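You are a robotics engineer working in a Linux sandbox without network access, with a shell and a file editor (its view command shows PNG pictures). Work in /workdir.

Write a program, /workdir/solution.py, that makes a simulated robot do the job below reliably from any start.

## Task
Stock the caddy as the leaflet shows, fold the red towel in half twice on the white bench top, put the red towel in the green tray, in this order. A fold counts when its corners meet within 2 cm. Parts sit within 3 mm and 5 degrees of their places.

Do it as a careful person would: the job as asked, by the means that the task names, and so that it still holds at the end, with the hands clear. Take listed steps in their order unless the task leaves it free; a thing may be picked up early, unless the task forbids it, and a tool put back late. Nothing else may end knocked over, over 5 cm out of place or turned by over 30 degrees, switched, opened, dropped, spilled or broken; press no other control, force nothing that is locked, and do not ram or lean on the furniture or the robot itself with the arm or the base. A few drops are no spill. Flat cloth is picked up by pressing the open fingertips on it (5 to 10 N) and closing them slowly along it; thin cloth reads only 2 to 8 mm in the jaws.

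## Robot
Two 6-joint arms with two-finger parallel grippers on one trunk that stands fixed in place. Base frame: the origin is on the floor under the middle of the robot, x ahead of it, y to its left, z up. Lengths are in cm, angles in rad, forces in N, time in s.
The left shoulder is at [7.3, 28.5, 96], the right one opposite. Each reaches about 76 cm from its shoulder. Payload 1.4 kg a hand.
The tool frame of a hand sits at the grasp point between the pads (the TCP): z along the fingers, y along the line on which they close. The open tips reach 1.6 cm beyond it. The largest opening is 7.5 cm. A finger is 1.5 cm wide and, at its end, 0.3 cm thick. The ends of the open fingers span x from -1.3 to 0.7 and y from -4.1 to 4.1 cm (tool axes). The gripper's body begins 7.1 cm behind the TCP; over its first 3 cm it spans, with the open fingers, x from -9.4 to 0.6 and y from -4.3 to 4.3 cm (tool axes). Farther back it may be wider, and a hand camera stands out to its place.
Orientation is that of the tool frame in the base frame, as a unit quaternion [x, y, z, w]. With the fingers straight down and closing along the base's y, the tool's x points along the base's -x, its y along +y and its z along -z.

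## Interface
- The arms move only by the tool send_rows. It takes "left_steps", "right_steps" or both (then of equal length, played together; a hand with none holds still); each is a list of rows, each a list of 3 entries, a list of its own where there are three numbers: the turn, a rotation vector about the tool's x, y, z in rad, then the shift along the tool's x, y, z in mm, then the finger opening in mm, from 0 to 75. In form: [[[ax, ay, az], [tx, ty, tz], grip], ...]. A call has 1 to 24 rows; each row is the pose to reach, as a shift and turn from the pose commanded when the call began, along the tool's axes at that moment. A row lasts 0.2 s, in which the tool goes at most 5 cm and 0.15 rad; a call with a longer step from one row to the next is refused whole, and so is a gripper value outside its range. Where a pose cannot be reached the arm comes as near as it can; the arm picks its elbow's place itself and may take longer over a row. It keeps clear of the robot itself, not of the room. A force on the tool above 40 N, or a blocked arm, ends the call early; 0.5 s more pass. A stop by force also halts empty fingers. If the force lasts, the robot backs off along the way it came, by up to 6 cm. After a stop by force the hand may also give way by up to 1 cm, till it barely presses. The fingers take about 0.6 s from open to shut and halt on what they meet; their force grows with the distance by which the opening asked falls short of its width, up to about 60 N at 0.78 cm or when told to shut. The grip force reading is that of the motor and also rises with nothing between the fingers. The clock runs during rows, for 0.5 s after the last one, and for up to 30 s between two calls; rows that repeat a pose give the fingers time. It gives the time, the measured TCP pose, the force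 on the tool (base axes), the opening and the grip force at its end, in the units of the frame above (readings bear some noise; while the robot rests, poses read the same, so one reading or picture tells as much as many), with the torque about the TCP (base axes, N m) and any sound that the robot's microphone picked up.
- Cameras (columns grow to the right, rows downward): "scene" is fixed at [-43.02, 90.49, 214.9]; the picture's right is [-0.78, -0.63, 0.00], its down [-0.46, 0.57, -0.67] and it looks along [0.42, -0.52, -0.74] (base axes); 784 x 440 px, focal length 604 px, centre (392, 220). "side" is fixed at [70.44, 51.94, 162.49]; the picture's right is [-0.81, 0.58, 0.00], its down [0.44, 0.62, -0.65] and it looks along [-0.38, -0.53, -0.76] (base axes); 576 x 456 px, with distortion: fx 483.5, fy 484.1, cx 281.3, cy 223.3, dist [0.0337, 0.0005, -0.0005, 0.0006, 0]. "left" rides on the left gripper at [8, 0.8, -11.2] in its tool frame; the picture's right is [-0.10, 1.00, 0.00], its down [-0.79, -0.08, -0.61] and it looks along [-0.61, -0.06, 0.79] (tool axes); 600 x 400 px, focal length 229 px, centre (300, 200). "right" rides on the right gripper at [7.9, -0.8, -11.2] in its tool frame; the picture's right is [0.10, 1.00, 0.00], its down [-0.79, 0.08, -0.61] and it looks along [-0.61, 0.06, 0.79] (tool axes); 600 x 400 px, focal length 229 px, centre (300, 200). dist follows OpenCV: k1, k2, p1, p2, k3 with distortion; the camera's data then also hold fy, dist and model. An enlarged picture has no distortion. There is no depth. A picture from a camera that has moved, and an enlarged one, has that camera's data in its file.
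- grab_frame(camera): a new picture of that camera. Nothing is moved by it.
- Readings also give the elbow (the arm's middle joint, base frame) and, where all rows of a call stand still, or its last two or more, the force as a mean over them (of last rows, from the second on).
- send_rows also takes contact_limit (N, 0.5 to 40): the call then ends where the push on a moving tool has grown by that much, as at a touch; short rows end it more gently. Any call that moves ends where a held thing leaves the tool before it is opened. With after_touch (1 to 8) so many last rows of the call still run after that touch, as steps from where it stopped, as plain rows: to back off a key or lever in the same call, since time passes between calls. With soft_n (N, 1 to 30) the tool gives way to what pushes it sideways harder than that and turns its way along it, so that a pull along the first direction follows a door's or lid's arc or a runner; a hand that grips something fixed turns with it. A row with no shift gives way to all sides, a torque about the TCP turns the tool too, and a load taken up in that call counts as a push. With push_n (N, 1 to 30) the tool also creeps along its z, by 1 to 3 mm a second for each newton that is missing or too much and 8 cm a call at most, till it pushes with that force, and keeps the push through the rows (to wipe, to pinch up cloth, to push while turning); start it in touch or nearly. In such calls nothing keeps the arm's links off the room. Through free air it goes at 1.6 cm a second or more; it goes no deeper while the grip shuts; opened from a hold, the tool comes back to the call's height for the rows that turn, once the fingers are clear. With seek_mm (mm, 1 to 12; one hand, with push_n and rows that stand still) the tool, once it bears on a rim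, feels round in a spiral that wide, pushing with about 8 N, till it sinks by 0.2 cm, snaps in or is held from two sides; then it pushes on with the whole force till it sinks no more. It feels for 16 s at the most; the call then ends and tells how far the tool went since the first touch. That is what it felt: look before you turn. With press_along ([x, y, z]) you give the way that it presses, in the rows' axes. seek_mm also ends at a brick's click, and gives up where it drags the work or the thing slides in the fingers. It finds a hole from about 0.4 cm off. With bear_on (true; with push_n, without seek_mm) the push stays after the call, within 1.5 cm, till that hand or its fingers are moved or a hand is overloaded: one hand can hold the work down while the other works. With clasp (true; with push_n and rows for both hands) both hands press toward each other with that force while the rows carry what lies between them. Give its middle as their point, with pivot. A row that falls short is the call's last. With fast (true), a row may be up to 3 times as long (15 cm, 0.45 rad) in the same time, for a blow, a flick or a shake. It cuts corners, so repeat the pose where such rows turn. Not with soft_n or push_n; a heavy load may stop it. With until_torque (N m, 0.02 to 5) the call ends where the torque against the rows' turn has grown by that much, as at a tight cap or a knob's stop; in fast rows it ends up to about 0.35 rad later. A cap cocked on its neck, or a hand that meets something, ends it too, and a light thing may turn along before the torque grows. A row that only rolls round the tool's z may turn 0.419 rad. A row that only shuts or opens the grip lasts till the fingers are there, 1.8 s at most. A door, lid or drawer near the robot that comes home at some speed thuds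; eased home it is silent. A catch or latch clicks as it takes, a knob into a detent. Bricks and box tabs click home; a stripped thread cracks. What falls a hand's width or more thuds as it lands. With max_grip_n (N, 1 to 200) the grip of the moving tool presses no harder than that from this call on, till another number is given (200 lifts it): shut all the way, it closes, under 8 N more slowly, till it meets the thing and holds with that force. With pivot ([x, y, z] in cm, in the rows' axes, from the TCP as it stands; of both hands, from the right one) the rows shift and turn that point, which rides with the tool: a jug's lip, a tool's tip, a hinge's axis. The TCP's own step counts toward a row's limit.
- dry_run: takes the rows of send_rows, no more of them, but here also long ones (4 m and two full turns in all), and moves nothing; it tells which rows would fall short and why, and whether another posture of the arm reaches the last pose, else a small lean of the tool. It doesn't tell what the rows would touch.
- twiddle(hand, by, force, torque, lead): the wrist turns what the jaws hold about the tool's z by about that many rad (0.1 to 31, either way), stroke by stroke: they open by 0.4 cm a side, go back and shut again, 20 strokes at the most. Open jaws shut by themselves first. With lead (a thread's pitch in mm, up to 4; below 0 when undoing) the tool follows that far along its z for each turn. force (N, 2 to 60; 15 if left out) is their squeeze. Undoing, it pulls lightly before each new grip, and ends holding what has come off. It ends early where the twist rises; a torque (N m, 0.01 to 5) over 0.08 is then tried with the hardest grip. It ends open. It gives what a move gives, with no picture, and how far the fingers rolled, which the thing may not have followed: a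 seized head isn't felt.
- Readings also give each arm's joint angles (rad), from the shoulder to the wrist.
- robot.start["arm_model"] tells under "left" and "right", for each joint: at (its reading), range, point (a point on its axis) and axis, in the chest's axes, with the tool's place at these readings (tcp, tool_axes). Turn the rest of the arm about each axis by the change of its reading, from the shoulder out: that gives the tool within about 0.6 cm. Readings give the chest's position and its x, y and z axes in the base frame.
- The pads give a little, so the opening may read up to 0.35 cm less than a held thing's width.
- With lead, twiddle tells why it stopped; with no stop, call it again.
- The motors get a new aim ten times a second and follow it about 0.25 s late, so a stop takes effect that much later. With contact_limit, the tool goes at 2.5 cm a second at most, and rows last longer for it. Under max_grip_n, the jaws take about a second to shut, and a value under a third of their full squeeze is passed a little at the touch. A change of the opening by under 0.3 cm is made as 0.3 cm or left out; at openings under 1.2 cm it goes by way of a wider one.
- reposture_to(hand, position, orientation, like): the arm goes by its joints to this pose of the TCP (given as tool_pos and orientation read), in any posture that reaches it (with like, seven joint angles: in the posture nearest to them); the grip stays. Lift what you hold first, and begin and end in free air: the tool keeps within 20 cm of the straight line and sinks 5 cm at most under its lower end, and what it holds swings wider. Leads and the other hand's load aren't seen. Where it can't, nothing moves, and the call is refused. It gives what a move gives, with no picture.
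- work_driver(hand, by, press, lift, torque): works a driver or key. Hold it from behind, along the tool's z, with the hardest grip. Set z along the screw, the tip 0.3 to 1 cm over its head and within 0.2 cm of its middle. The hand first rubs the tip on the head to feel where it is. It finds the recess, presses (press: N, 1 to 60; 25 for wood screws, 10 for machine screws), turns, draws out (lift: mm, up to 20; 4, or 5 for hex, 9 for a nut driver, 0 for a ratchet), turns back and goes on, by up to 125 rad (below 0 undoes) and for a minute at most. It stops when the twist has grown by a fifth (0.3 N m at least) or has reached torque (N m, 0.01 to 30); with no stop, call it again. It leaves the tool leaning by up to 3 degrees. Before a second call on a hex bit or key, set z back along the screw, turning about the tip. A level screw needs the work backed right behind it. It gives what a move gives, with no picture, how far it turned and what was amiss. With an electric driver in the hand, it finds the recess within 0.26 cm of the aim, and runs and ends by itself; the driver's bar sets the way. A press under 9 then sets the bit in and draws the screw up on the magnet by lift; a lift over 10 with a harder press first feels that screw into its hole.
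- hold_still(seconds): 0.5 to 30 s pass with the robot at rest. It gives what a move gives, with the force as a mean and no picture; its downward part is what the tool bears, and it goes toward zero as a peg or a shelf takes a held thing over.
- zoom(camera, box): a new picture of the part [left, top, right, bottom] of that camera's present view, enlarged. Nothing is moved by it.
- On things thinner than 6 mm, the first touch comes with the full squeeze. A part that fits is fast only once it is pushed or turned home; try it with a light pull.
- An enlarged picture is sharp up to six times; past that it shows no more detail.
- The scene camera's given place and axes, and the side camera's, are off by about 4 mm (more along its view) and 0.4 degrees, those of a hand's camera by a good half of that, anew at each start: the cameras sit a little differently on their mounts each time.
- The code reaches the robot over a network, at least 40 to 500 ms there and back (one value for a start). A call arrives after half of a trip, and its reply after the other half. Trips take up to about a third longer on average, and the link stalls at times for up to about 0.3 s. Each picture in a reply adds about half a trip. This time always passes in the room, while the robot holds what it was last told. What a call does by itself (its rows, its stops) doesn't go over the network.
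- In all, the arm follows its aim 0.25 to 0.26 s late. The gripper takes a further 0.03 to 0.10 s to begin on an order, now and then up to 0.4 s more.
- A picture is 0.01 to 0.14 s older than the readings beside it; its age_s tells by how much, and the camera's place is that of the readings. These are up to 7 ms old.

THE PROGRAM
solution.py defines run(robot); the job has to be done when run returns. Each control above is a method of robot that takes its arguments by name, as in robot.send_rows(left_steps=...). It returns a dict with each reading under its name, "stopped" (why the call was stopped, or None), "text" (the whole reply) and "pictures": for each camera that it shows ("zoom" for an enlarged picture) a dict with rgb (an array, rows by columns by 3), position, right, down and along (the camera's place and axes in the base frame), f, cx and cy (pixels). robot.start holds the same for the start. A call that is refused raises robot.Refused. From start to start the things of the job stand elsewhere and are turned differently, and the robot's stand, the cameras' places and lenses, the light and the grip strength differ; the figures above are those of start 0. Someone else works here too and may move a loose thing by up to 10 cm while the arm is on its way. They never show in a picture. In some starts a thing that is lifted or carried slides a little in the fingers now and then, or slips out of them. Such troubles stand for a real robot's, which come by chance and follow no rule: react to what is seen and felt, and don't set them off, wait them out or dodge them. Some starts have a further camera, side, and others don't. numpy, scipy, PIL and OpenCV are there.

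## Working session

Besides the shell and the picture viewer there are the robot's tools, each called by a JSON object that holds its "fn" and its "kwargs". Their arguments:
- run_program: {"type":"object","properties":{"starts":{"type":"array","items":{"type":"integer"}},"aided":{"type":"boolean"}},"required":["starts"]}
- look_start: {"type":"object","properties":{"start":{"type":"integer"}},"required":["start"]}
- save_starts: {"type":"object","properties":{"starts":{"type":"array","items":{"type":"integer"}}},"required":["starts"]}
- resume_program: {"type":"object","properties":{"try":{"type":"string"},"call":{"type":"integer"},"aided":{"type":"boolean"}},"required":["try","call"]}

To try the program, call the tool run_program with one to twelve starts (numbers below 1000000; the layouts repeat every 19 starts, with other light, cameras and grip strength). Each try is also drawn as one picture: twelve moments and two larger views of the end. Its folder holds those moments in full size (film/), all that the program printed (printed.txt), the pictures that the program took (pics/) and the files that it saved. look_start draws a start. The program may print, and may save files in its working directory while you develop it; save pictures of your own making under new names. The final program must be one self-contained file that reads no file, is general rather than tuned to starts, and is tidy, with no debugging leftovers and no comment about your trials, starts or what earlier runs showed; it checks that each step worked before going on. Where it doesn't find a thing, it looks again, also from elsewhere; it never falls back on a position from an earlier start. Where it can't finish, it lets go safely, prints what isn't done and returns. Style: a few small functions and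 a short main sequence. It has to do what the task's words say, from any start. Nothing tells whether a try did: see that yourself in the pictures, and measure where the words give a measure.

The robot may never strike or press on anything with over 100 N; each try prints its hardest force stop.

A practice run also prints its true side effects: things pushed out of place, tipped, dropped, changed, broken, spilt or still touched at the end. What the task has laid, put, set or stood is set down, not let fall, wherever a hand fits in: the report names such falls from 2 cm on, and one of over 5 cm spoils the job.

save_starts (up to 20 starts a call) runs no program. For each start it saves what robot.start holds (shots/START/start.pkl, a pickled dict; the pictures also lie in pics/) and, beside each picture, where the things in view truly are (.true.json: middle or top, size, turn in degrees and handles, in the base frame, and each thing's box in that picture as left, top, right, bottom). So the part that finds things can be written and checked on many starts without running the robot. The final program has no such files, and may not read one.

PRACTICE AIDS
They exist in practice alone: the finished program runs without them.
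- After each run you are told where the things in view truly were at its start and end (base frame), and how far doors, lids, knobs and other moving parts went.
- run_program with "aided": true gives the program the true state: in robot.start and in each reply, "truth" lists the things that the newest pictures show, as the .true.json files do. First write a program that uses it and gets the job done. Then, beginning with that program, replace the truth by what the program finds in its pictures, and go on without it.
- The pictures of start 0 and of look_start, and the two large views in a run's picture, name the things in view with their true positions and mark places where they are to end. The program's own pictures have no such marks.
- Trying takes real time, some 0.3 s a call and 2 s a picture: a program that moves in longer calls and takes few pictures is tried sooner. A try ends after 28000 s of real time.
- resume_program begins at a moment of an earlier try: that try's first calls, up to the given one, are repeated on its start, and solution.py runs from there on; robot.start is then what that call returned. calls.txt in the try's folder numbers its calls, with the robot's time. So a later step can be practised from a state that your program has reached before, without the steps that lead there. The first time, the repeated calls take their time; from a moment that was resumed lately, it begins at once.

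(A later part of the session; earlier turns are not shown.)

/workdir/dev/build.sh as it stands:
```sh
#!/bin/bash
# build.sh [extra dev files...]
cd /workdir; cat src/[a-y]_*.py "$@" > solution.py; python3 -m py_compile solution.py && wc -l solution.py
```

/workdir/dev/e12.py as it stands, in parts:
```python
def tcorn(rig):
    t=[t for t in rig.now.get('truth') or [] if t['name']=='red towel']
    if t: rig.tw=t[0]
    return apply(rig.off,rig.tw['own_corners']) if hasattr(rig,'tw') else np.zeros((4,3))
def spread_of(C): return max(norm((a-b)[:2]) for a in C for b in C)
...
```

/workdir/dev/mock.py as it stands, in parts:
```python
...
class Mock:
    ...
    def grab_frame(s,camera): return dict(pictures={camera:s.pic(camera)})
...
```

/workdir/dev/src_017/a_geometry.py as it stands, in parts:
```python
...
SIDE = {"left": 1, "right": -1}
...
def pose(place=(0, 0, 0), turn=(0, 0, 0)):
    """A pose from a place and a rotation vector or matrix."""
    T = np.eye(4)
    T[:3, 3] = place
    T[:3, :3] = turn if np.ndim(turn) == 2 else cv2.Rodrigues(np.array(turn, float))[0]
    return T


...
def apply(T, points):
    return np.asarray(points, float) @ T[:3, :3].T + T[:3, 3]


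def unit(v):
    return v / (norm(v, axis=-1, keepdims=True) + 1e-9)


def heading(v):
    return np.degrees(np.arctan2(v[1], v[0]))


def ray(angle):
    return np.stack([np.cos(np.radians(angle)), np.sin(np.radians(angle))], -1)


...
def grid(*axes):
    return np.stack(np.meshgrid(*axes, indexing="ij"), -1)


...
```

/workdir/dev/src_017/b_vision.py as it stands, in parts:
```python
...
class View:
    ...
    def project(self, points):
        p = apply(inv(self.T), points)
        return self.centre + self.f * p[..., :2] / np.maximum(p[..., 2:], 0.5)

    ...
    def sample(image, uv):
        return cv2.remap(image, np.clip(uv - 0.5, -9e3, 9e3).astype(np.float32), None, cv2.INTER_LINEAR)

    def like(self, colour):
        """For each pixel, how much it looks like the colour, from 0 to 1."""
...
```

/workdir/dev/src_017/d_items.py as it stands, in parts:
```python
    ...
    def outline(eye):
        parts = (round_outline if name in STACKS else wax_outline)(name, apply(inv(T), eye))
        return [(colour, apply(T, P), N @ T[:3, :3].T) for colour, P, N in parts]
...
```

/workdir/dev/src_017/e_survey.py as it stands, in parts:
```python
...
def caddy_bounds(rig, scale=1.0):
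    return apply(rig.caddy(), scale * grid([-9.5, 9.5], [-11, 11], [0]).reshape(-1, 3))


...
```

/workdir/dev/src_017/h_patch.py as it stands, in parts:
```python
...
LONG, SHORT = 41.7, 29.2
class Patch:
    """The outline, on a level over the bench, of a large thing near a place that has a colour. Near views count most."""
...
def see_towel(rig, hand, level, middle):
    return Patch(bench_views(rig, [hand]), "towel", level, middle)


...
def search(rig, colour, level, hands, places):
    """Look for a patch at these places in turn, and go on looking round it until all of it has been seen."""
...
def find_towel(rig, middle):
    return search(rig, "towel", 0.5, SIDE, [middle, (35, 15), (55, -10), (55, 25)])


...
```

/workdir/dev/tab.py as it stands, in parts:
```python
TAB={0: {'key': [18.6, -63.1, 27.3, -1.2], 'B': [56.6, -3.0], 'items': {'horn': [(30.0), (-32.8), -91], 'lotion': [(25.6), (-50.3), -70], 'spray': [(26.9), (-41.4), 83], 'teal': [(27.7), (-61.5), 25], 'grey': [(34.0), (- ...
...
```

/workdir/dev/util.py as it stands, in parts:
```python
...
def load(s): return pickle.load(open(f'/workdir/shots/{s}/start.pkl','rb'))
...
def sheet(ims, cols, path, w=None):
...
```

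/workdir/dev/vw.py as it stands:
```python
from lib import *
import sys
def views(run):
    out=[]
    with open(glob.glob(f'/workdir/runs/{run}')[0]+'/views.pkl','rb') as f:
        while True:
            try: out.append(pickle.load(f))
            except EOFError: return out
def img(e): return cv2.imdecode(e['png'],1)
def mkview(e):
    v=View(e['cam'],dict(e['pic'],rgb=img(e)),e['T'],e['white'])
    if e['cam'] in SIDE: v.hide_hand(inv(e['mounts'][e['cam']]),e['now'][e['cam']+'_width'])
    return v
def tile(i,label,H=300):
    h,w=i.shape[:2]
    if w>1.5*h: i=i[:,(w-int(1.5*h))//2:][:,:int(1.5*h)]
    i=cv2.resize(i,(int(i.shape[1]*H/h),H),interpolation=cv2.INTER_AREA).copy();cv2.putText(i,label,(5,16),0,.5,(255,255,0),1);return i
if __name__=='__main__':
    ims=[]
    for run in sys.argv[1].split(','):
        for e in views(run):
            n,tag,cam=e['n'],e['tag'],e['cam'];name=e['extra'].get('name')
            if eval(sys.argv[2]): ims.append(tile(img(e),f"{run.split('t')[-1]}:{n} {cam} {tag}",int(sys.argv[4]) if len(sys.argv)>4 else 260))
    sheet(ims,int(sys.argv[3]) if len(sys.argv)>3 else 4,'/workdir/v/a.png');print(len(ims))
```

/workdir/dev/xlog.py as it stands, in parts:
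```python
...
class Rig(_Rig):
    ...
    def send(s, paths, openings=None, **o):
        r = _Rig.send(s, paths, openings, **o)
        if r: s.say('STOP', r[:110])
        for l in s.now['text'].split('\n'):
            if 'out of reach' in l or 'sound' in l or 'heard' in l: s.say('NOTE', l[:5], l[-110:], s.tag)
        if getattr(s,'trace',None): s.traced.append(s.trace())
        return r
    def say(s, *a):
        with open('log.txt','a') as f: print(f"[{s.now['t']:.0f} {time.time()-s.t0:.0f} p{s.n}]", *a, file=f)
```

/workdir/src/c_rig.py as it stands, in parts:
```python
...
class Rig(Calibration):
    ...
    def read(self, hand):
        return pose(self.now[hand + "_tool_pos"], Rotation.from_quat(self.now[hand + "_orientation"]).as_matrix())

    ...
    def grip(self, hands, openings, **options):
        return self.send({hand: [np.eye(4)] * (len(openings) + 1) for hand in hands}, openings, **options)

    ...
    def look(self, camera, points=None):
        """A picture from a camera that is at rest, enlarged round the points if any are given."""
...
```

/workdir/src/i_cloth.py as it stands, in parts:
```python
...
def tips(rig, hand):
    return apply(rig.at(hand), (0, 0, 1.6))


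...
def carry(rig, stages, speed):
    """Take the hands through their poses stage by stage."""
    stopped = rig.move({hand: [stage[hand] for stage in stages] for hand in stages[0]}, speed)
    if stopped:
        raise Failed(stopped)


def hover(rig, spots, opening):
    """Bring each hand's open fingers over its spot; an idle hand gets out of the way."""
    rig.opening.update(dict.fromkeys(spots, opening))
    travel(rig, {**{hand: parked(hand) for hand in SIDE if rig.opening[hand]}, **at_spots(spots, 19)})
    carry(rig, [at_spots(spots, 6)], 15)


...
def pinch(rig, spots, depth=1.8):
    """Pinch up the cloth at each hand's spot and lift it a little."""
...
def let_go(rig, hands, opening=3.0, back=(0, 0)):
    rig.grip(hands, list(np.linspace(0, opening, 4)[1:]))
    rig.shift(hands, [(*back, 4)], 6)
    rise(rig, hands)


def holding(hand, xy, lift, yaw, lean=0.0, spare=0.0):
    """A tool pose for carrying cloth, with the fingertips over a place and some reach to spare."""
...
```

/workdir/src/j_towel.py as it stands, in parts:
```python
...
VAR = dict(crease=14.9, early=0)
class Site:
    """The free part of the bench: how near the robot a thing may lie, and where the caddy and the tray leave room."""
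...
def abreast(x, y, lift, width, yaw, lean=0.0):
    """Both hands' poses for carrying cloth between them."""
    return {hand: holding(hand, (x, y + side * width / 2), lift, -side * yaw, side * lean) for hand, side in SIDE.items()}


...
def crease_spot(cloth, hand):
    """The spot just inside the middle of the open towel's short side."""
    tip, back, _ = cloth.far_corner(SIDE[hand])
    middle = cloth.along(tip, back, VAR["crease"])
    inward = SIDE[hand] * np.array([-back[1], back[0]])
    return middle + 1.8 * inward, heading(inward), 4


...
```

```bash
cd /workdir/dev; cat > res.py <<'EOF'
import json,fcntl,glob
def _views(run):
    out=[]
    with open(f'/workdir/runs/{run}/views.pkl','rb') as f:
        while True:
            try: out.append(pickle.load(f))
            except EOFError: return out
def pop(t):
    with open('/workdir/dev/queue.json','r+') as f:
        fcntl.flock(f,fcntl.LOCK_EX);Q=json.load(f);k=[i for i,q in enumerate(Q) if abs(q['t']-t)<1.5][0];q=Q.pop(k);f.seek(0);f.truncate();json.dump(Q,f)
    return q
def resume(robot):
    q=pop(robot.start['t']);e=min(_views(q['src']),key=lambda e:abs(e['now']['t']-q['t']))
    robot.start['pictures']={c:robot.grab_frame(camera=c)['pictures'][c] for c in ('scene','left','right')}
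    rig=Rig(robot);rig.errors,rig.doubt,rig.mounts=e['errors'],e['doubt'],e['mounts']
    rig.whites={v['cam']:v['white'] for v in _views(q['src'])};s=q['start']%19
    rig.off=e['extra']['off'];rig.extra=dict(off=rig.off);rig.B=apply(rig.off,[*TAB[s]['B'],74])[:2];rig.trayc=rig.B+[-17,36]
    rig.var=q['var'];VAR.update(rig.var);rig.say('RESUME',q)
    site=Site.__new__(Site);site.right=caddy_bounds(rig)[:,1].max();site.left=min(rig.trayc[1]-11.2,site.right+52);site.y=(site.left+site.right)/2;site.near=max(rig.B[0]-34.5,24.5);site.spreads=1
    return rig,site,tcorn(rig)[:,:2].mean(0) if 'truth' in rig.now else np.array([site.near+14,site.y])
def run(robot):
    rig,site,m=resume(robot)
    try:
        for step in rig.var['steps']:
            cloth=find_towel(rig,m);m=globals()[step](rig,site,cloth)
    except Exception: rig.say(traceback.format_exc())
EOF
cat > x1.py <<'EOF'
def fold_open(rig, site, cloth):
    spots = {hand: crease_spot(cloth, hand) for hand in SIDE}
    hover(rig, spots, 4.5)
    closer = {hand: crease_spot(see_towel(rig, hand, 0.4, spots[hand][0]), hand) for hand in SIDE}
    pinch(rig, closer)
    x, end = (closer["left"][0] + closer["right"][0])[0] / 2, max(site.near + 2, 31.5)
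    y, width = site.left - LONG / 2 - 1.7, LONG - 3.6
    carry(rig, [abreast(x, y, lift, width, 90) for lift in (8, 17)], 8)
    b=VAR['slant'];sb,cb=np.sin(np.radians(b)),np.cos(np.radians(b));D=width*sb;y0=y-6.5
    def st(h,phi,drag,lean):
        phi=np.radians(phi);H={'left':max(h,0),'right':max(h+D,0)}
        P={k:np.array([end+drag,y0+SIDE[k]*width/2])+H[k]*(1-np.cos(phi))*ray(b) for k in SIDE}
        turn=heading(P['left']-P['right'])-90
        return {k:holding(k,P[k],max(H[k]*np.sin(phi),1.6),-SIDE[k]*90+turn,SIDE[k]*lean*np.clip(1.3-H[k]/10,0,1)) for k in SIDE}
    h0=1.8*sb+14.6*cb
    carry(rig,[st(h0+3,90,4,0)],10)
    way=[(h0-2,90,4,35),(7,80,3,35),(4,70,2,35),(1.5,65,1.5,35)]+[(-D*t,62,1.5*(1-t),35) for t in (.2,.4,.6,.8,1)]
    carry(rig,[st(*w) for w in way],9)
    carry(rig,[abreast(end-1,y,1.6,width,90,35)],7)
    let_go(rig, SIDE, 4.5, (-4, 0))
    return np.array([end + SHORT / 4, y])
EOF
python3 - <<'EOF'
import json
json.dump([dict(src='018_start114',start=114,t=392.2,var=dict(slant=30,steps=['fold_open'])),dict(src='018_start127',start=127,t=395.1,var=dict(slant=45,steps=['fold_open'])),dict(src='018_start129',start=129,t=485.8,var=dict(slant=20,steps=['fold_open']))],open('queue.json','w'))
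EOF
./build.sh dev/x1.py dev/xlog.py dev/tab.py dev/wr.py dev/e12.py dev/res.py
```

```text
1853 solution.py
```

{"fn": "resume_program", "kwargs": {"try": "018_start114", "call": 311, "aided": true}}

```text
start 114: the program ran to its end; ended at 437 s after 30 calls; force stops 0; side effects: none; picture: runs/019_start114/film.png
truly, at the start (base frame, cm): signal horn middle [30.0, -32.8, 80.2], turned 179.0 degrees; sun lotion bottle middle [25.6, -50.3, 80.0], turned -160.0 degrees; sting spray can middle [26.9, -41.4, 79.4], turned -7.0 degrees; lesson wax block middle [27.7, -61.5, 76.7], turned -65.0 degrees; lesson wax block middle [34.0, -41.8, 76.7], turned 98.0 degrees; face zinc stick middle [46.4, -61.5, 77.5], turned 45.0 degrees; face zinc stick middle [42.3, -55.6, 77.5], turned -101.0 degrees; face zinc stick middle [32.7, -23.3, 77.5], turned 30.0 degrees; face zinc stick middle [28.1, -11.9, 77.5], turned -30.0 degrees; red towel middle [45.8, -2.7, 75.9], its own corners [[34.5, 2.8, 74.3], [49.3, 1.8, 74.3], [60.0, -5.6, 77.5], [35.0, -15.9, 74.3]], 35% lying open; white bench top top [56.6, -3.0, 74.0], turned -90.0 degrees; green tray top [39.6, 33.0, 74.4], turned -90.0 degrees; lesson caddy middle [48.1, -40.5, 75.5], turned -90.0 degrees; green tray middle [39.6, 33.0, 76.0], turned -90.0 degrees
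truly, at the end (base frame, cm): signal horn middle [54.2, -33.4, 81.0], turned -111.0 degrees; sun lotion bottle middle [54.1, -40.4, 80.8], turned -130.0 degrees; sting spray can middle [54.2, -47.5, 80.2], turned 43.0 degrees; lesson wax block middle [47.9, -35.6, 77.5], turned -90.0 degrees; lesson wax block middle [48.0, -45.4, 77.5], turned 90.0 degrees; face zinc stick middle [42.2, -32.3, 78.3], turned 134.0 degrees; face zinc stick middle [42.1, -37.8, 78.3], turned -140.0 degrees; face zinc stick middle [42.2, -43.3, 78.3], turned -50.0 degrees; face zinc stick middle [42.2, -48.5, 78.3], turned -99.0 degrees; red towel middle [35.6, -1.9, 74.7], its own corners [[41.9, 18.8, 74.3], [42.7, 18.7, 75.2], [41.3, -22.6, 74.3], [37.2, -19.7, 74.3]], 50% lying open; white bench top top [56.6, -3.0, 74.0], turned -90.0 degrees; green tray top [39.6, 33.0, 74.4], turned -90.0 degrees; green tray middle [39.6, 33.0, 76.0], turned -90.0 degrees; lesson caddy middle [48.1, -40.5, 75.5], turned -90.0 degrees
```

{"fn": "resume_program", "kwargs": {"try": "018_start127", "call": 313, "aided": true}}

```text
start 127: the program ran to its end; ended at 417 s after 23 calls; force stops 0; side effects: sand towel is still touched; picture: runs/020_start127/film.png
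truly, at the start (base frame, cm): signal horn middle [28.4, -21.9, 80.2], turned 80.0 degrees; sun lotion bottle middle [40.6, -50.0, 80.0], turned 112.0 degrees; sting spray can middle [23.3, -49.1, 79.4], turned 105.0 degrees; lesson wax block middle [32.1, -54.2, 76.7], turned -138.0 degrees; lesson wax block middle [33.5, -30.5, 76.7], turned -112.0 degrees; face zinc stick middle [34.5, -19.9, 77.5], turned -171.0 degrees; face zinc stick middle [34.4, -43.9, 77.5], turned -170.0 degrees; face zinc stick middle [49.9, -11.2, 77.5], turned 149.0 degrees; face zinc stick middle [33.0, -13.4, 77.5], turned -106.0 degrees; red towel middle [43.4, 8.2, 75.9], its own corners [[35.5, 17.6, 74.3], [48.5, 12.0, 74.4], [56.2, 0.2, 77.5], [28.7, -2.1, 74.3]], 37% lying open; white bench top top [56.6, 7.0, 74.0], turned -90.0 degrees; green tray top [39.6, 43.0, 74.4], turned -90.0 degrees; lesson caddy middle [48.1, -30.5, 75.5], turned -90.0 degrees
truly, at the end (base frame, cm): signal horn middle [54.1, -23.4, 81.0], turned 100.0 degrees; sun lotion bottle middle [54.2, -30.4, 80.8], turned 131.0 degrees; sting spray can middle [54.2, -37.5, 80.2], turned 175.0 degrees; lesson wax block middle [47.9, -25.6, 77.5], turned 90.0 degrees; lesson wax block middle [48.0, -35.4, 77.5], turned 90.0 degrees; face zinc stick middle [42.1, -22.5, 78.3], turned -141.0 degrees; face zinc stick middle [42.2, -27.7, 78.3], turned -90.0 degrees; face zinc stick middle [42.2, -33.1, 78.3], turned 179.0 degrees; face zinc stick middle [42.2, -38.6, 78.3], turned -166.0 degrees; red towel middle [39.1, 9.0, 84.1], its own corners [[37.2, 29.7, 77.7], [38.9, 29.2, 77.8], [40.0, -11.9, 77.6], [38.0, -11.3, 77.4]], 12% lying open; white bench top top [56.6, 7.0, 74.0], turned -90.0 degrees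; green tray top [39.6, 43.0, 74.4], turned -90.0 degrees; green tray middle [39.6, 43.0, 76.0], turned -90.0 degrees; lesson caddy middle [48.1, -30.5, 75.5], turned -90.0 degrees; leaflet middle [75.2, -34.3, 87.3], turned -96.0 degrees
```

```bash
cd /workdir; ls -d runs/019* runs/02*; for d in runs/019* runs/02*; do cut -c1-190 $d/log.txt | tail -22; done
```

```text
runs/019_start114
runs/020_start127
[392 0 p0] RESUME {'src': '018_start114', 'start': 114, 't': 392.2, 'var': {'slant': 30, 'steps': ['fold_open']}}
[395 6 p4] SEE area 1185 [30.34 41.88] yaw 89.5 [38.7 -3.1] True flat True [28.4, 29.3] far [-0.39  0.25] [-0.11  0.39]
[395 6 p4] > fold_open
[400 14 p6]   prepinch w 4.47 4.5 23.8 16.5 75.5 | 52.7 17.3 74.7 | 52.7 -24.6 74.3 | 23.4 -23.7 74.3 0.98 75.5 tips [37.5 15.3 80. ] [ 38.1 -21.4  80.1]
[400 14 p6]   aim -15.09 -14.64
[407 28 p6]   press left right 1.0/2 1.0/2 | 0.2/3 0.3/0 | 0.1/7 0.2/6 | 0.0/10 0.2/10 | -0.0/14 0.1/14
[415 61 p6]   pinched w 0.39 0.39 25.0 17.2 75.0 | 50.6 17.2 74.5 | 50.6 -24.5 74.3 | 25.1 -24.4 74.3 0.91 77.7 tips [37.5 15.6 76.1] [ 38.  -22.1  76.3]
[418 72 p6]   carried w 0.39 0.39 37.6 19.9 77.7 | 39.0 19.4 77.4 | 39.6 -21.8 77.6 | 36.3 -21.4 77.4 0.11 92.3 tips [37.9 18.4 90.8] [ 37.9 -19.9  90.8]
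[422 92 p6]   carried w 0.39 0.39 52.8 16.6 79.1 | 54.5 16.8 79.3 | 70.7 -13.7 99.3 | 63.0 -14.1 97.9 0.17 111.0 tips [50.  19.7 91. ] [ 65.6  -8.4 109.3]
[430 131 p6]   carried w 0.39 0.39 43.7 13.6 74.3 | 44.5 13.5 75.3 | 39.6 -24.7 74.3 | 37.4 -23.4 74.3 0.48 77.1 tips [31.6 11.9 75.8] [ 31.4 -26.3  75.8]
[432 140 p6]   carried w 0.39 0.39 42.7 18.9 74.3 | 43.4 18.8 75.3 | 42.0 -22.5 74.3 | 37.9 -19.6 74.3 0.49 77.1 tips [30.6 17.9 75.7] [ 30.4 -19.9  75.4]
[437 152 p6] <fold_open w 4.55 4.55 42.7 18.9 74.3 | 43.5 18.8 75.2 | 42.0 -22.5 74.3 | 37.9 -19.6 74.3 0.5 76.9 tips [26.3 18.4 96.6] [ 26.3 -19.8  96.5]
[437 152 p6] F1 {'slant': 30, 'steps': ['fold_open']} [ 0.8 -0.1  0.9] [ 4.1 -2.9  0. ]

During handling of the above exception, another exception occurred:

Traceback (most recent call last):
  File "solution.py", line 1852, in run
    cloth=find_towel(rig,m);m=globals()[step](rig,site,cloth)
                              ~~~~~~~~~~~~~~~^^^^^^^^^^^^^^^^
  File "solution.py", line 1789, in g
    try: r=f(rig,*a,**k)
           ~^^^^^^^^^^^^
  File "solution.py", line 1686, in fold_open
    carry(rig,[st(h0+3,90,4,0)],10)
               ~~^^^^^^^^^^^^^
  File "solution.py", line 1684, in st
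    return {k:holding(k,P[k],max(H[k]*np.sin(phi),1.6),-SIDE[k]*90+turn,SIDE[k]*lean*np.clip(1.3-H[k]/10,0,1)) for k in SIDE}
              ~~~~~~~^^^^^^^^^^^^^^^^^^^^^^^^^^^^^^^^^^^^^^^^^^^^^^^^^^^^^^^^^^^^^^^^^^^^^^^^^^^^^^^^^^^^^^^^^
  File "solution.py", line 1410, in holding
    return fingertips(hand, xy, lift, yaw, 4, lean)
  File "solution.py", line 1339, in fingertips
    raise Failed(f"{np.round(xy)} is out of the {hand} hand's reach")
<run_path>.Failed: [65. 13.] is out of the right hand's reach
```

```bash
cd /workdir/dev; cat > x2.py <<'EOF'
def snap(rig,hand,tag,r=6):
    t=rig.tag;rig.tag='snap '+tag;p=tips(rig,hand);rig.look(hand,grid(p[0]+np.array([-r,r]),p[1]+np.array([-r,r]),p[2]+np.array([0,3])).reshape(-1,3));rig.tag=t
def gather(rig, poses, depth, drift=(0, 0, 0)):
    if len(poses)==2: return _gather(rig,poses,depth,drift)
    hand=list(poses)[0];snap(rig,hand,'pressed',4)
    start = max(map(rig.width, poses))
    openings = [*np.arange(start - 0.5, 0.9, -0.5), 0]
    path = [pose(np.multiply(drift, start - max(width, 0.8))) for width in [start] + openings];R=rig.read(hand)
    for i in range(0,len(openings),2):
        rig.send({hand: [way @ R for way in path[i:i+3]]}, openings[i:i+2], max_grip_n=200);snap(rig,hand,'%.1f'%rig.width(hand),4)
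    rig.grip(poses, [0])
_unh=unhand
def unhand(rig,hand,outward):
    snap(rig,hand,'before');_unh(rig,hand,outward)
_carry=carry
def carry(rig,stages,speed):
    _carry(rig,stages,speed)
    if len(stages[0])==1: snap(rig,list(stages[0])[0],'carried')
_shift=Rig.shift
def _sh(s,hands,offsets,speed):
    if len(offsets)==3: snap(s,hands[0],'opened')
    return _shift(s,hands,offsets,speed)
Rig.shift=_sh
EOF
echo '_gather=gather' > x2a.py
cat > qq.py <<'EOF'
import json,sys
json.dump([dict(src=s,start=int(s.split('start')[1]),t=t,var=v) for s,t,v in eval(sys.argv[1])],open('/workdir/dev/queue.json','w'))
EOF
python3 qq.py "[('018_start114',392.2,dict(steps=['fold_open','fold_strip']))]"
./build.sh dev/x2a.py dev/x2.py dev/xlog.py dev/tab.py dev/wr.py dev/e12.py dev/res.py
```

```text
1856 solution.py
```

{"fn": "resume_program", "kwargs": {"try": "018_start114", "call": 311, "aided": true}}

```text
start 114: the program ran to its end; ended at 469 s after 61 calls; force stops 0; side effects: none; picture: runs/021_start114/film.png
truly, at the start (base frame, cm): signal horn middle [30.0, -32.8, 80.2], turned 179.0 degrees; sun lotion bottle middle [25.6, -50.3, 80.0], turned -160.0 degrees; sting spray can middle [26.9, -41.4, 79.4], turned -7.0 degrees; lesson wax block middle [27.7, -61.5, 76.7], turned -65.0 degrees; lesson wax block middle [34.0, -41.8, 76.7], turned 98.0 degrees; face zinc stick middle [46.4, -61.5, 77.5], turned 45.0 degrees; face zinc stick middle [42.3, -55.6, 77.5], turned -101.0 degrees; face zinc stick middle [32.7, -23.3, 77.5], turned 30.0 degrees; face zinc stick middle [28.1, -11.9, 77.5], turned -30.0 degrees; red towel middle [45.8, -2.7, 75.9], its own corners [[34.5, 2.8, 74.3], [49.3, 1.8, 74.3], [60.0, -5.6, 77.5], [35.0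, -15.9, 74.3]], 35% lying open; white bench top top [56.6, -3.0, 74.0], turned -90.0 degrees; green tray top [39.6, 33.0, 74.4], turned -90.0 degrees; lesson caddy middle [48.1, -40.5, 75.5], turned -90.0 degrees; green tray middle [39.6, 33.0, 76.0], turned -90.0 degrees
truly, at the end (base frame, cm): signal horn middle [54.2, -33.4, 81.0], turned -111.0 degrees; sun lotion bottle middle [54.1, -40.4, 80.8], turned -130.0 degrees; sting spray can middle [54.2, -47.5, 80.2], turned 43.0 degrees; lesson wax block middle [47.9, -35.6, 77.5], turned -90.0 degrees; lesson wax block middle [48.0, -45.4, 77.5], turned 90.0 degrees; face zinc stick middle [42.2, -32.3, 78.3], turned 134.0 degrees; face zinc stick middle [42.1, -37.8, 78.3], turned -140.0 degrees; face zinc stick middle [42.2, -43.3, 78.3], turned -50.0 degrees; face zinc stick middle [42.2, -48.5, 78.3], turned -99.0 degrees; red towel middle [38.7, -10.7, 75.4], its own corners [[44.1, 0.3, 74.3], [44.9, -0.1, 75.1], [45.0, 0.3, 76.3], [44.2, -1.5, 76.8]], 26% lying open; white bench top top [56.6, -3.0, 74.0], turned -90.0 degrees; green tray top [39.6, 33.0, 74.4], turned -90.0 degrees; green tray middle [39.6, 33.0, 76.0], turned -90.0 degrees
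```

```bash
cd /workdir; cut -c1-170 runs/021*/log.txt | tail -12; cd dev; python3 vw.py "021*" "'snap' in tag" 4 280
```

```text
[432 131 p6] F1 {'steps': ['fold_open', 'fold_strip']} [ 0.8 -0.5  0.9] [ 1.1 -0.1  0.1]
[435 137 p8] SEE area 603 [15.59 42.2 ] yaw -89.6 [38.56 -0.76] True flat False [13.4, 13.6] far [0.   0.35] [0.04 0.37]
[435 137 p8] > fold_strip
[438 141 p9]   nip [ 39.64 -21.7 ] [0.1  0.99] rel [-5.    0.25]
[445 159 p9]   press right 1.3/2 | 0.5/2 | 0.2/5 | 0.2/7 | 0.2/10
[451 187 p14]   nipped w 7.46 0.78 44.5 19.7 74.3 | 45.3 19.2 75.2 | 44.1 -21.2 75.3 | 42.7 -21.1 74.3 0.48 77.1 tips [ 40.2 -18.3  74.3]
[456 208 p15]   carried w 7.46 0.62 45.0 -0.2 74.3 | 45.8 -0.7 75.2 | 44.3 -27.6 96.6 | 42.6 -28.1 95.7 0.33 98.0 tips [ 39.9 -26.   96. ]
[461 235 p17]   carried w 7.46 0.6 45.0 -0.2 74.3 | 45.8 -0.7 75.2 | 45.7 -7.3 79.3 | 44.2 -7.9 78.4 0.26 80.2 tips [41.2 -5.6 77.7]
[461 235 p17]   target [-4.83  0.17] [ 0.06 -1.  ]
[463 245 p18]   carried w 7.46 0.6 44.9 0.4 74.3 | 45.7 -0.1 75.2 | 45.5 -5.4 78.2 | 44.1 -6.0 77.3 0.26 79.0 tips [41.1 -3.5 76.5]
[469 264 p20] <fold_strip w 7.46 3.25 44.9 0.4 74.3 | 45.7 -0.0 75.1 | 45.8 0.4 76.3 | 45.0 -1.4 76.8 0.26 78.8 tips [41.5  3.2 96.8]
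[469 264 p20] F2 2.0 (-0.4 0.6 0.3) (0.4 0.1 1.1) (0.5 0.5 2.3) (-0.4 -1.2 2.8) dT [ 0.1 -0.7]
10
```

View /workdir/v/a.png

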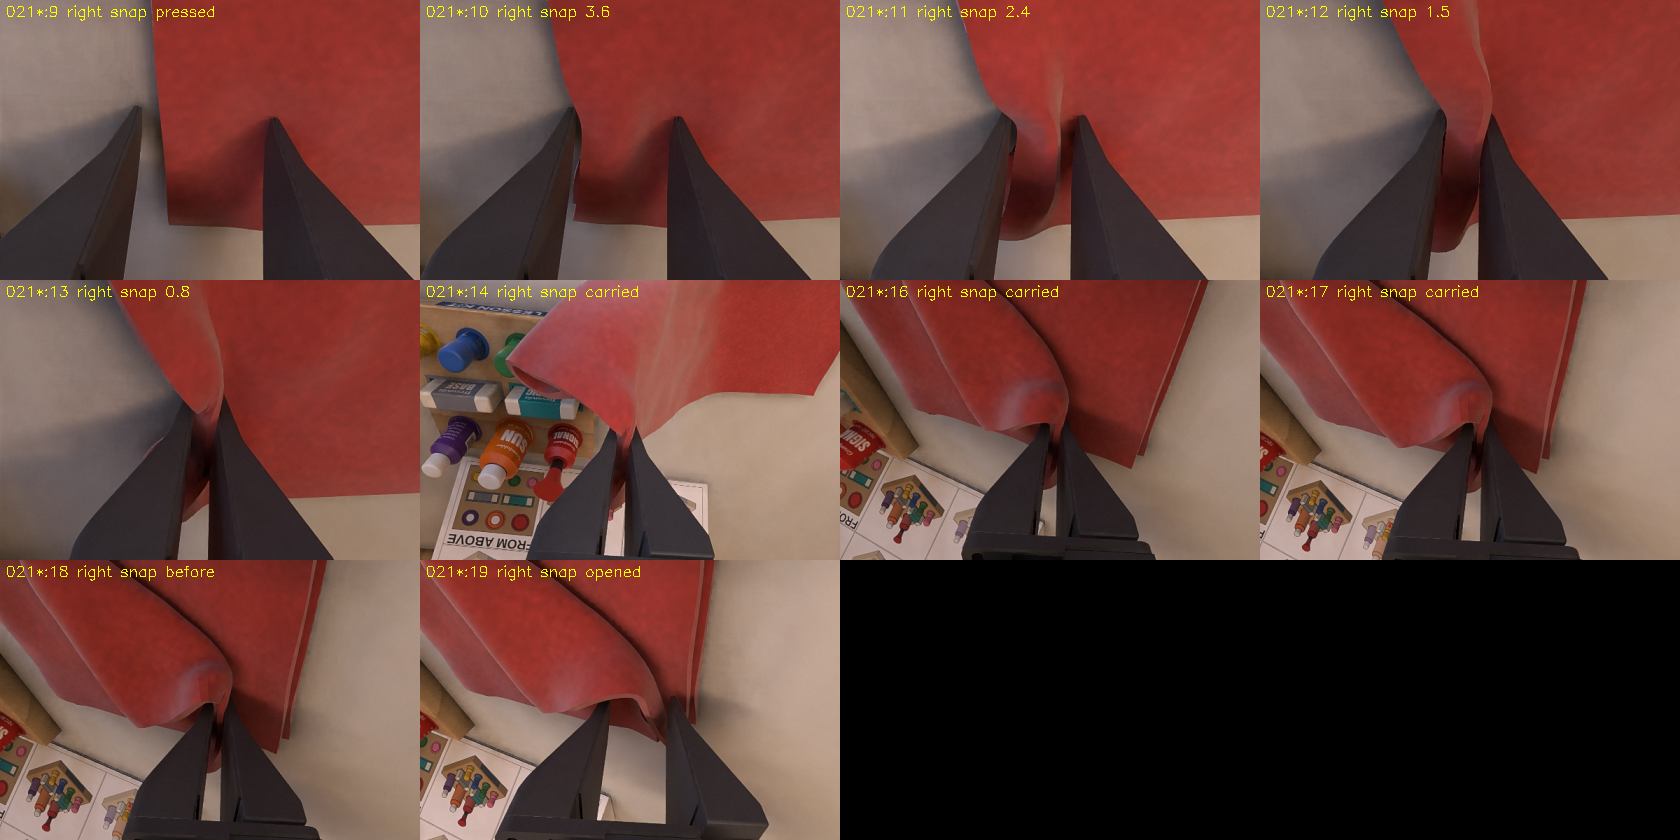

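```bash
cd /workdir/dev; python3 - <<'EOF'
from vw import *
V=views('018_start116');ims=[]
for e in V[70:73]+[V[81]]:
    v=mkview(e);i=img(e).copy();t=[t for t in e['truth'] if t['name']=='red towel'][0]
    for k,q in enumerate(apply(e['extra']['off'],t['own_corners'])): cv2.circle(i,tuple(v.project(q).astype(int)),3,(0,255,0),1)
    p=Patch([v],'towel',0.4,np.array([50,10]))
    for q in v.project(np.c_[p.outline[::3],np.full(len(p.outline[::3]),74.4)]): cv2.circle(i,tuple(q.astype(int)),1,(0,255,255),-1)
    ims+= [tile(i,str(e['n']),360),tile(np.uint8(255*v.like('towel'))[...,None].repeat(3,2),str(v.white),360)]
    uv=v.project(apply(e['extra']['off'],np.array([[43,6,74.4],[45,9,74.4],[50,15,75],[40,10,74],[36,15,74]])))[None];print(v.white,v.sample(v.tones,uv).round(2).tolist())
sheet(ims,4,'/workdir/v/a.png')
EOF
```

```text
[181.94 149.31 131.23] [[[0.7400000095367432, -0.3799999952316284, -0.4000000059604645], [0.7900000214576721, -0.38999998569488525, -0.4699999988079071], [0.46000000834465027, -0.2800000011920929, -0.75], [-0.019999999552965164, 0.029999999329447746, 0.23999999463558197], [-0.019999999552965164, 0.019999999552965164, 0.27000001072883606]]]
[229.07 186.88 161.01] [[[0.7799999713897705, -0.3799999952316284, -0.6800000071525574], [0.75, -0.3799999952316284, -0.6800000071525574], [0.7599999904632568, -0.3100000023841858, -0.7599999904632568], [-0.019999999552965164, 0.03999999910593033, 0.0], [-0.019999999552965164, 0.029999999329447746, 0.03999999910593033]]]
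[229.07 186.88 161.01] [[[0.7400000095367432, -0.36000001430511475, -0.6000000238418579], [0.6899999976158142, -0.27000001072883606, -0.7799999713897705], [0.019999999552965164, 0.17000000178813934, -1.0399999618530273], [-0.019999999552965164, 0.029999999329447746, 0.05999999865889549], [-0.019999999552965164, 0.03999999910593033, 0.05000000074505806]]]
[229.07 186.88 161.01] [[[0.7400000095367432, -0.3499999940395355, -0.6499999761581421], [0.6800000071525574, -0.25, -0.8299999833106995], [-0.05999999865889549, 0.20999999344348907, -1.059999942779541], [-0.009999999776482582, 0.019999999552965164, 0.019999999552965164], [-0.019999999552965164, 0.03999999910593033, 0.019999999552965164]]]
```

View /workdir/v/a.png

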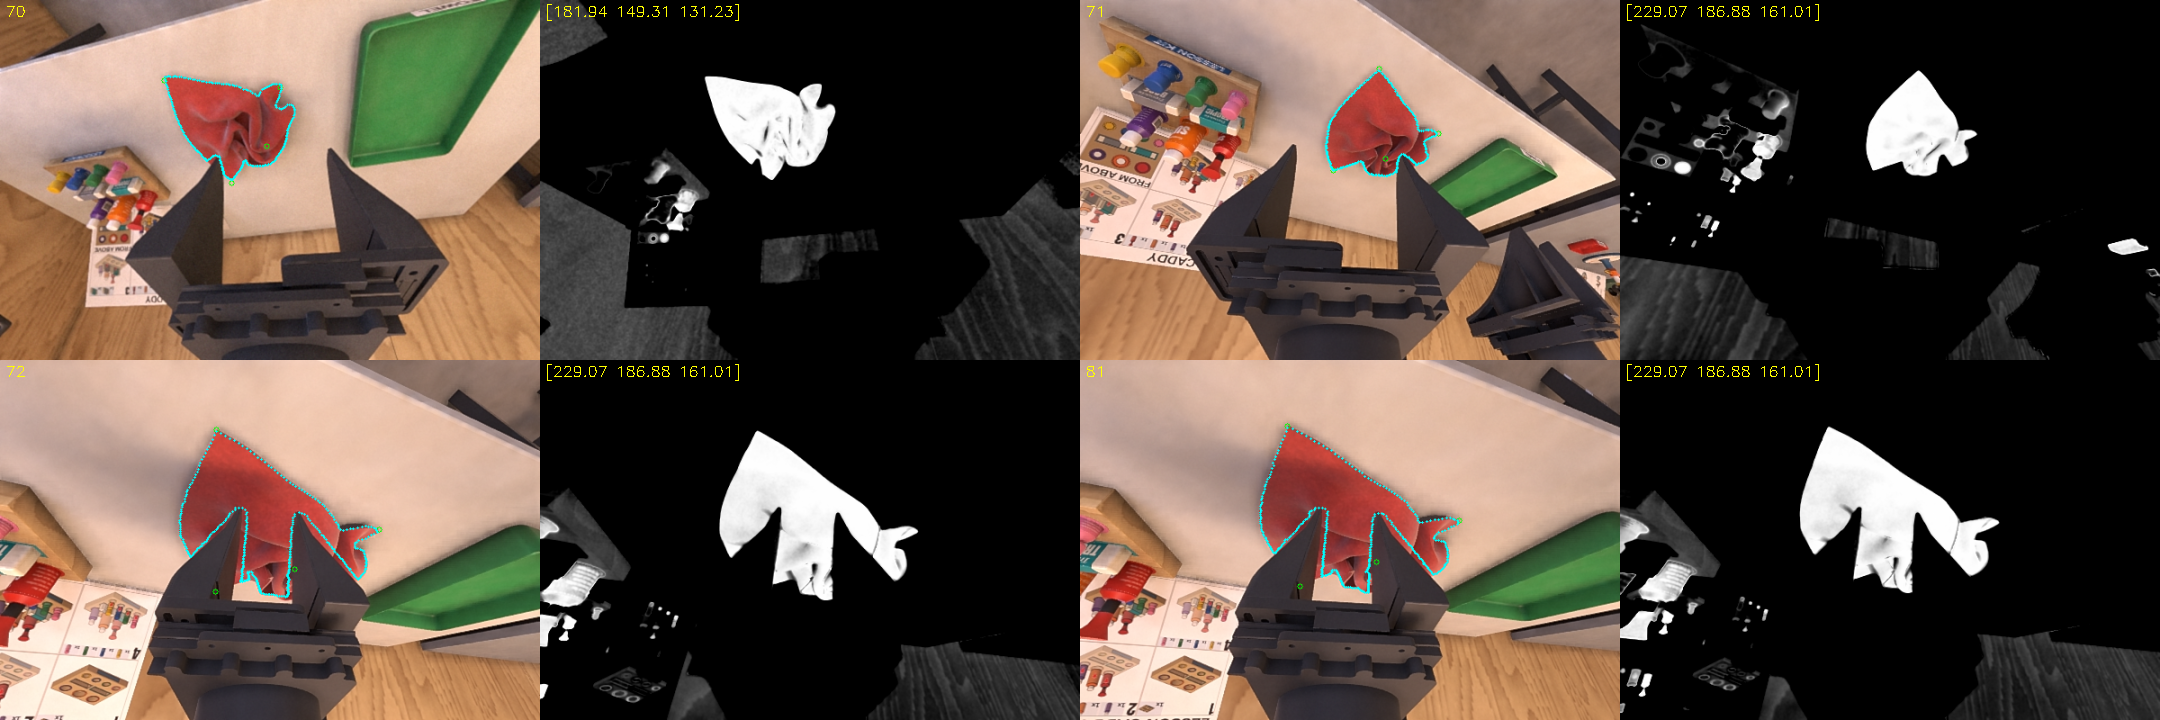

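```bash
cd /workdir/dev; cat > q23.py <<'EOF'
from vw import *
import re
def nc(p,eps,bend):
    ring=cv2.approxPolyDP(cv2.convexHull(p.outline),eps,True)[:,0]
    while True:
        t=(unit(ring-np.roll(ring,1,0))*unit(np.roll(ring,-1,0)-ring)).sum(1)
        if t.max()<np.cos(np.radians(bend)): break
        ring=np.delete(ring,t.argmax(),0)
    k=(np.roll(ring,1,0)-ring)[:,1].argmax();return ring[k-1],ring[k]
for d in sorted(glob.glob('/workdir/runs/01[4568]_*')):
    L=open(d+'/log.txt').read();m=re.search(r'p(\d+)\] > spread',L)
    if not m: continue
    n=int(m.group(1));V=views(d.split('/')[-1])[n-2:n]
    if [v['cam'] for v in V]!=['left','right']: continue
    t=[t for t in V[-1]['truth'] if t['name']=='red towel'][0];C=apply(V[-1]['extra']['off'],t['own_corners'])[:,:2]
    p=Patch([mkview(e) for e in V],'towel',.5,C.mean(0))
    r=[[round(float(norm(a-b)),1) for a,b in zip(nc(p,*k),C[[0,3]])] for k in ((.5,0),(1.2,0),(.5,22),(.5,30))]
    if np.max(r)>1.2: print(d[-12:],r)
EOF
python3 q23.py
```

```text
/014_start59 [[0.5, 5.0], [0.5, 0.6], [0.5, 0.6], [0.5, 0.6]]
/015_start58 [[7.8, 0.6], [7.8, 0.6], [7.8, 0.6], [7.8, 0.6]]
/015_start67 [[1.6, 0.3], [1.6, 0.3], [1.6, 0.3], [1.6, 0.3]]
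/015_start83 [[0.5, 1.9], [0.5, 0.9], [0.5, 0.9], [0.5, 0.9]]
/016_start97 [[0.8, 4.9], [0.8, 0.4], [0.8, 0.4], [0.8, 0.4]]
018_start116 [[0.7, 4.7], [0.7, 0.5], [0.7, 0.5], [0.7, 0.5]]
018_start124 [[0.1, 1.3], [0.1, 0.8], [0.1, 1.3], [0.1, 1.3]]
```

```bash
cd /workdir && ls src dev | head -120 && wc -l src/* && cat dev/build.sh
```

```text
dev:
build.sh
cal.pkl
cols.py
e1.py
e10.py
e11.py
e12.py
e2.py
e3.py
e4.py
e5.py
e6.py
e6d.py
e7.py
e8.py
e9.py
ed.py
fit0.py
fit1.py
fr.py
hand.py
kin0.py
lib.py
mock.py
p1.py
p2.py
p3.py
p30.py
p4.py
p5.py
p6.py
prof.py
prof2.py
prof3.py
prof4.py
q1.py
q10.py
q11.py
q12.py
q13.py
q14.py
q15.py
q16.py
q17.py
q18.py
q19.py
q2.py
q20.py
q21.py
q22.py
q23.py
q3.py
q4.py
q5.py
q6.py
q7.py
q8.py
q9.py
qq.py
queue.json
res.py
s1.py
s2.py
s3.py
show.py
sol_e5.py
sol_e6.py
sol_e7.py
src_013
src_014
src_015
src_016
src_017
t1.py
t2.py
t3.py
t4.py
t5.py
t6.py
t7.py
t8.py
tab.py
util.py
vw.py
wall.py
wr.py
x0.py
x1.py
x2.py
x2a.py
xlog.py

src:
a_geometry.py
b_vision.py
c_rig.py
d_items.py
e_survey.py
f_plan.py
g_stock.py
h_patch.py
i_cloth.py
j_towel.py
k_main.py
  161 src/a_geometry.py
  214 src/b_vision.py
  188 src/c_rig.py
  180 src/d_items.py
  123 src/e_survey.py
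   60 src/f_plan.py
  259 src/g_stock.py
  127 src/h_patch.py
  122 src/i_cloth.py
  209 src/j_towel.py
   27 src/k_main.py
 1670 total
#!/bin/bash
# build.sh [extra dev files...]
cd /workdir; cat src/[a-y]_*.py "$@" > solution.py; python3 -m py_compile solution.py && wc -l solution.py
```

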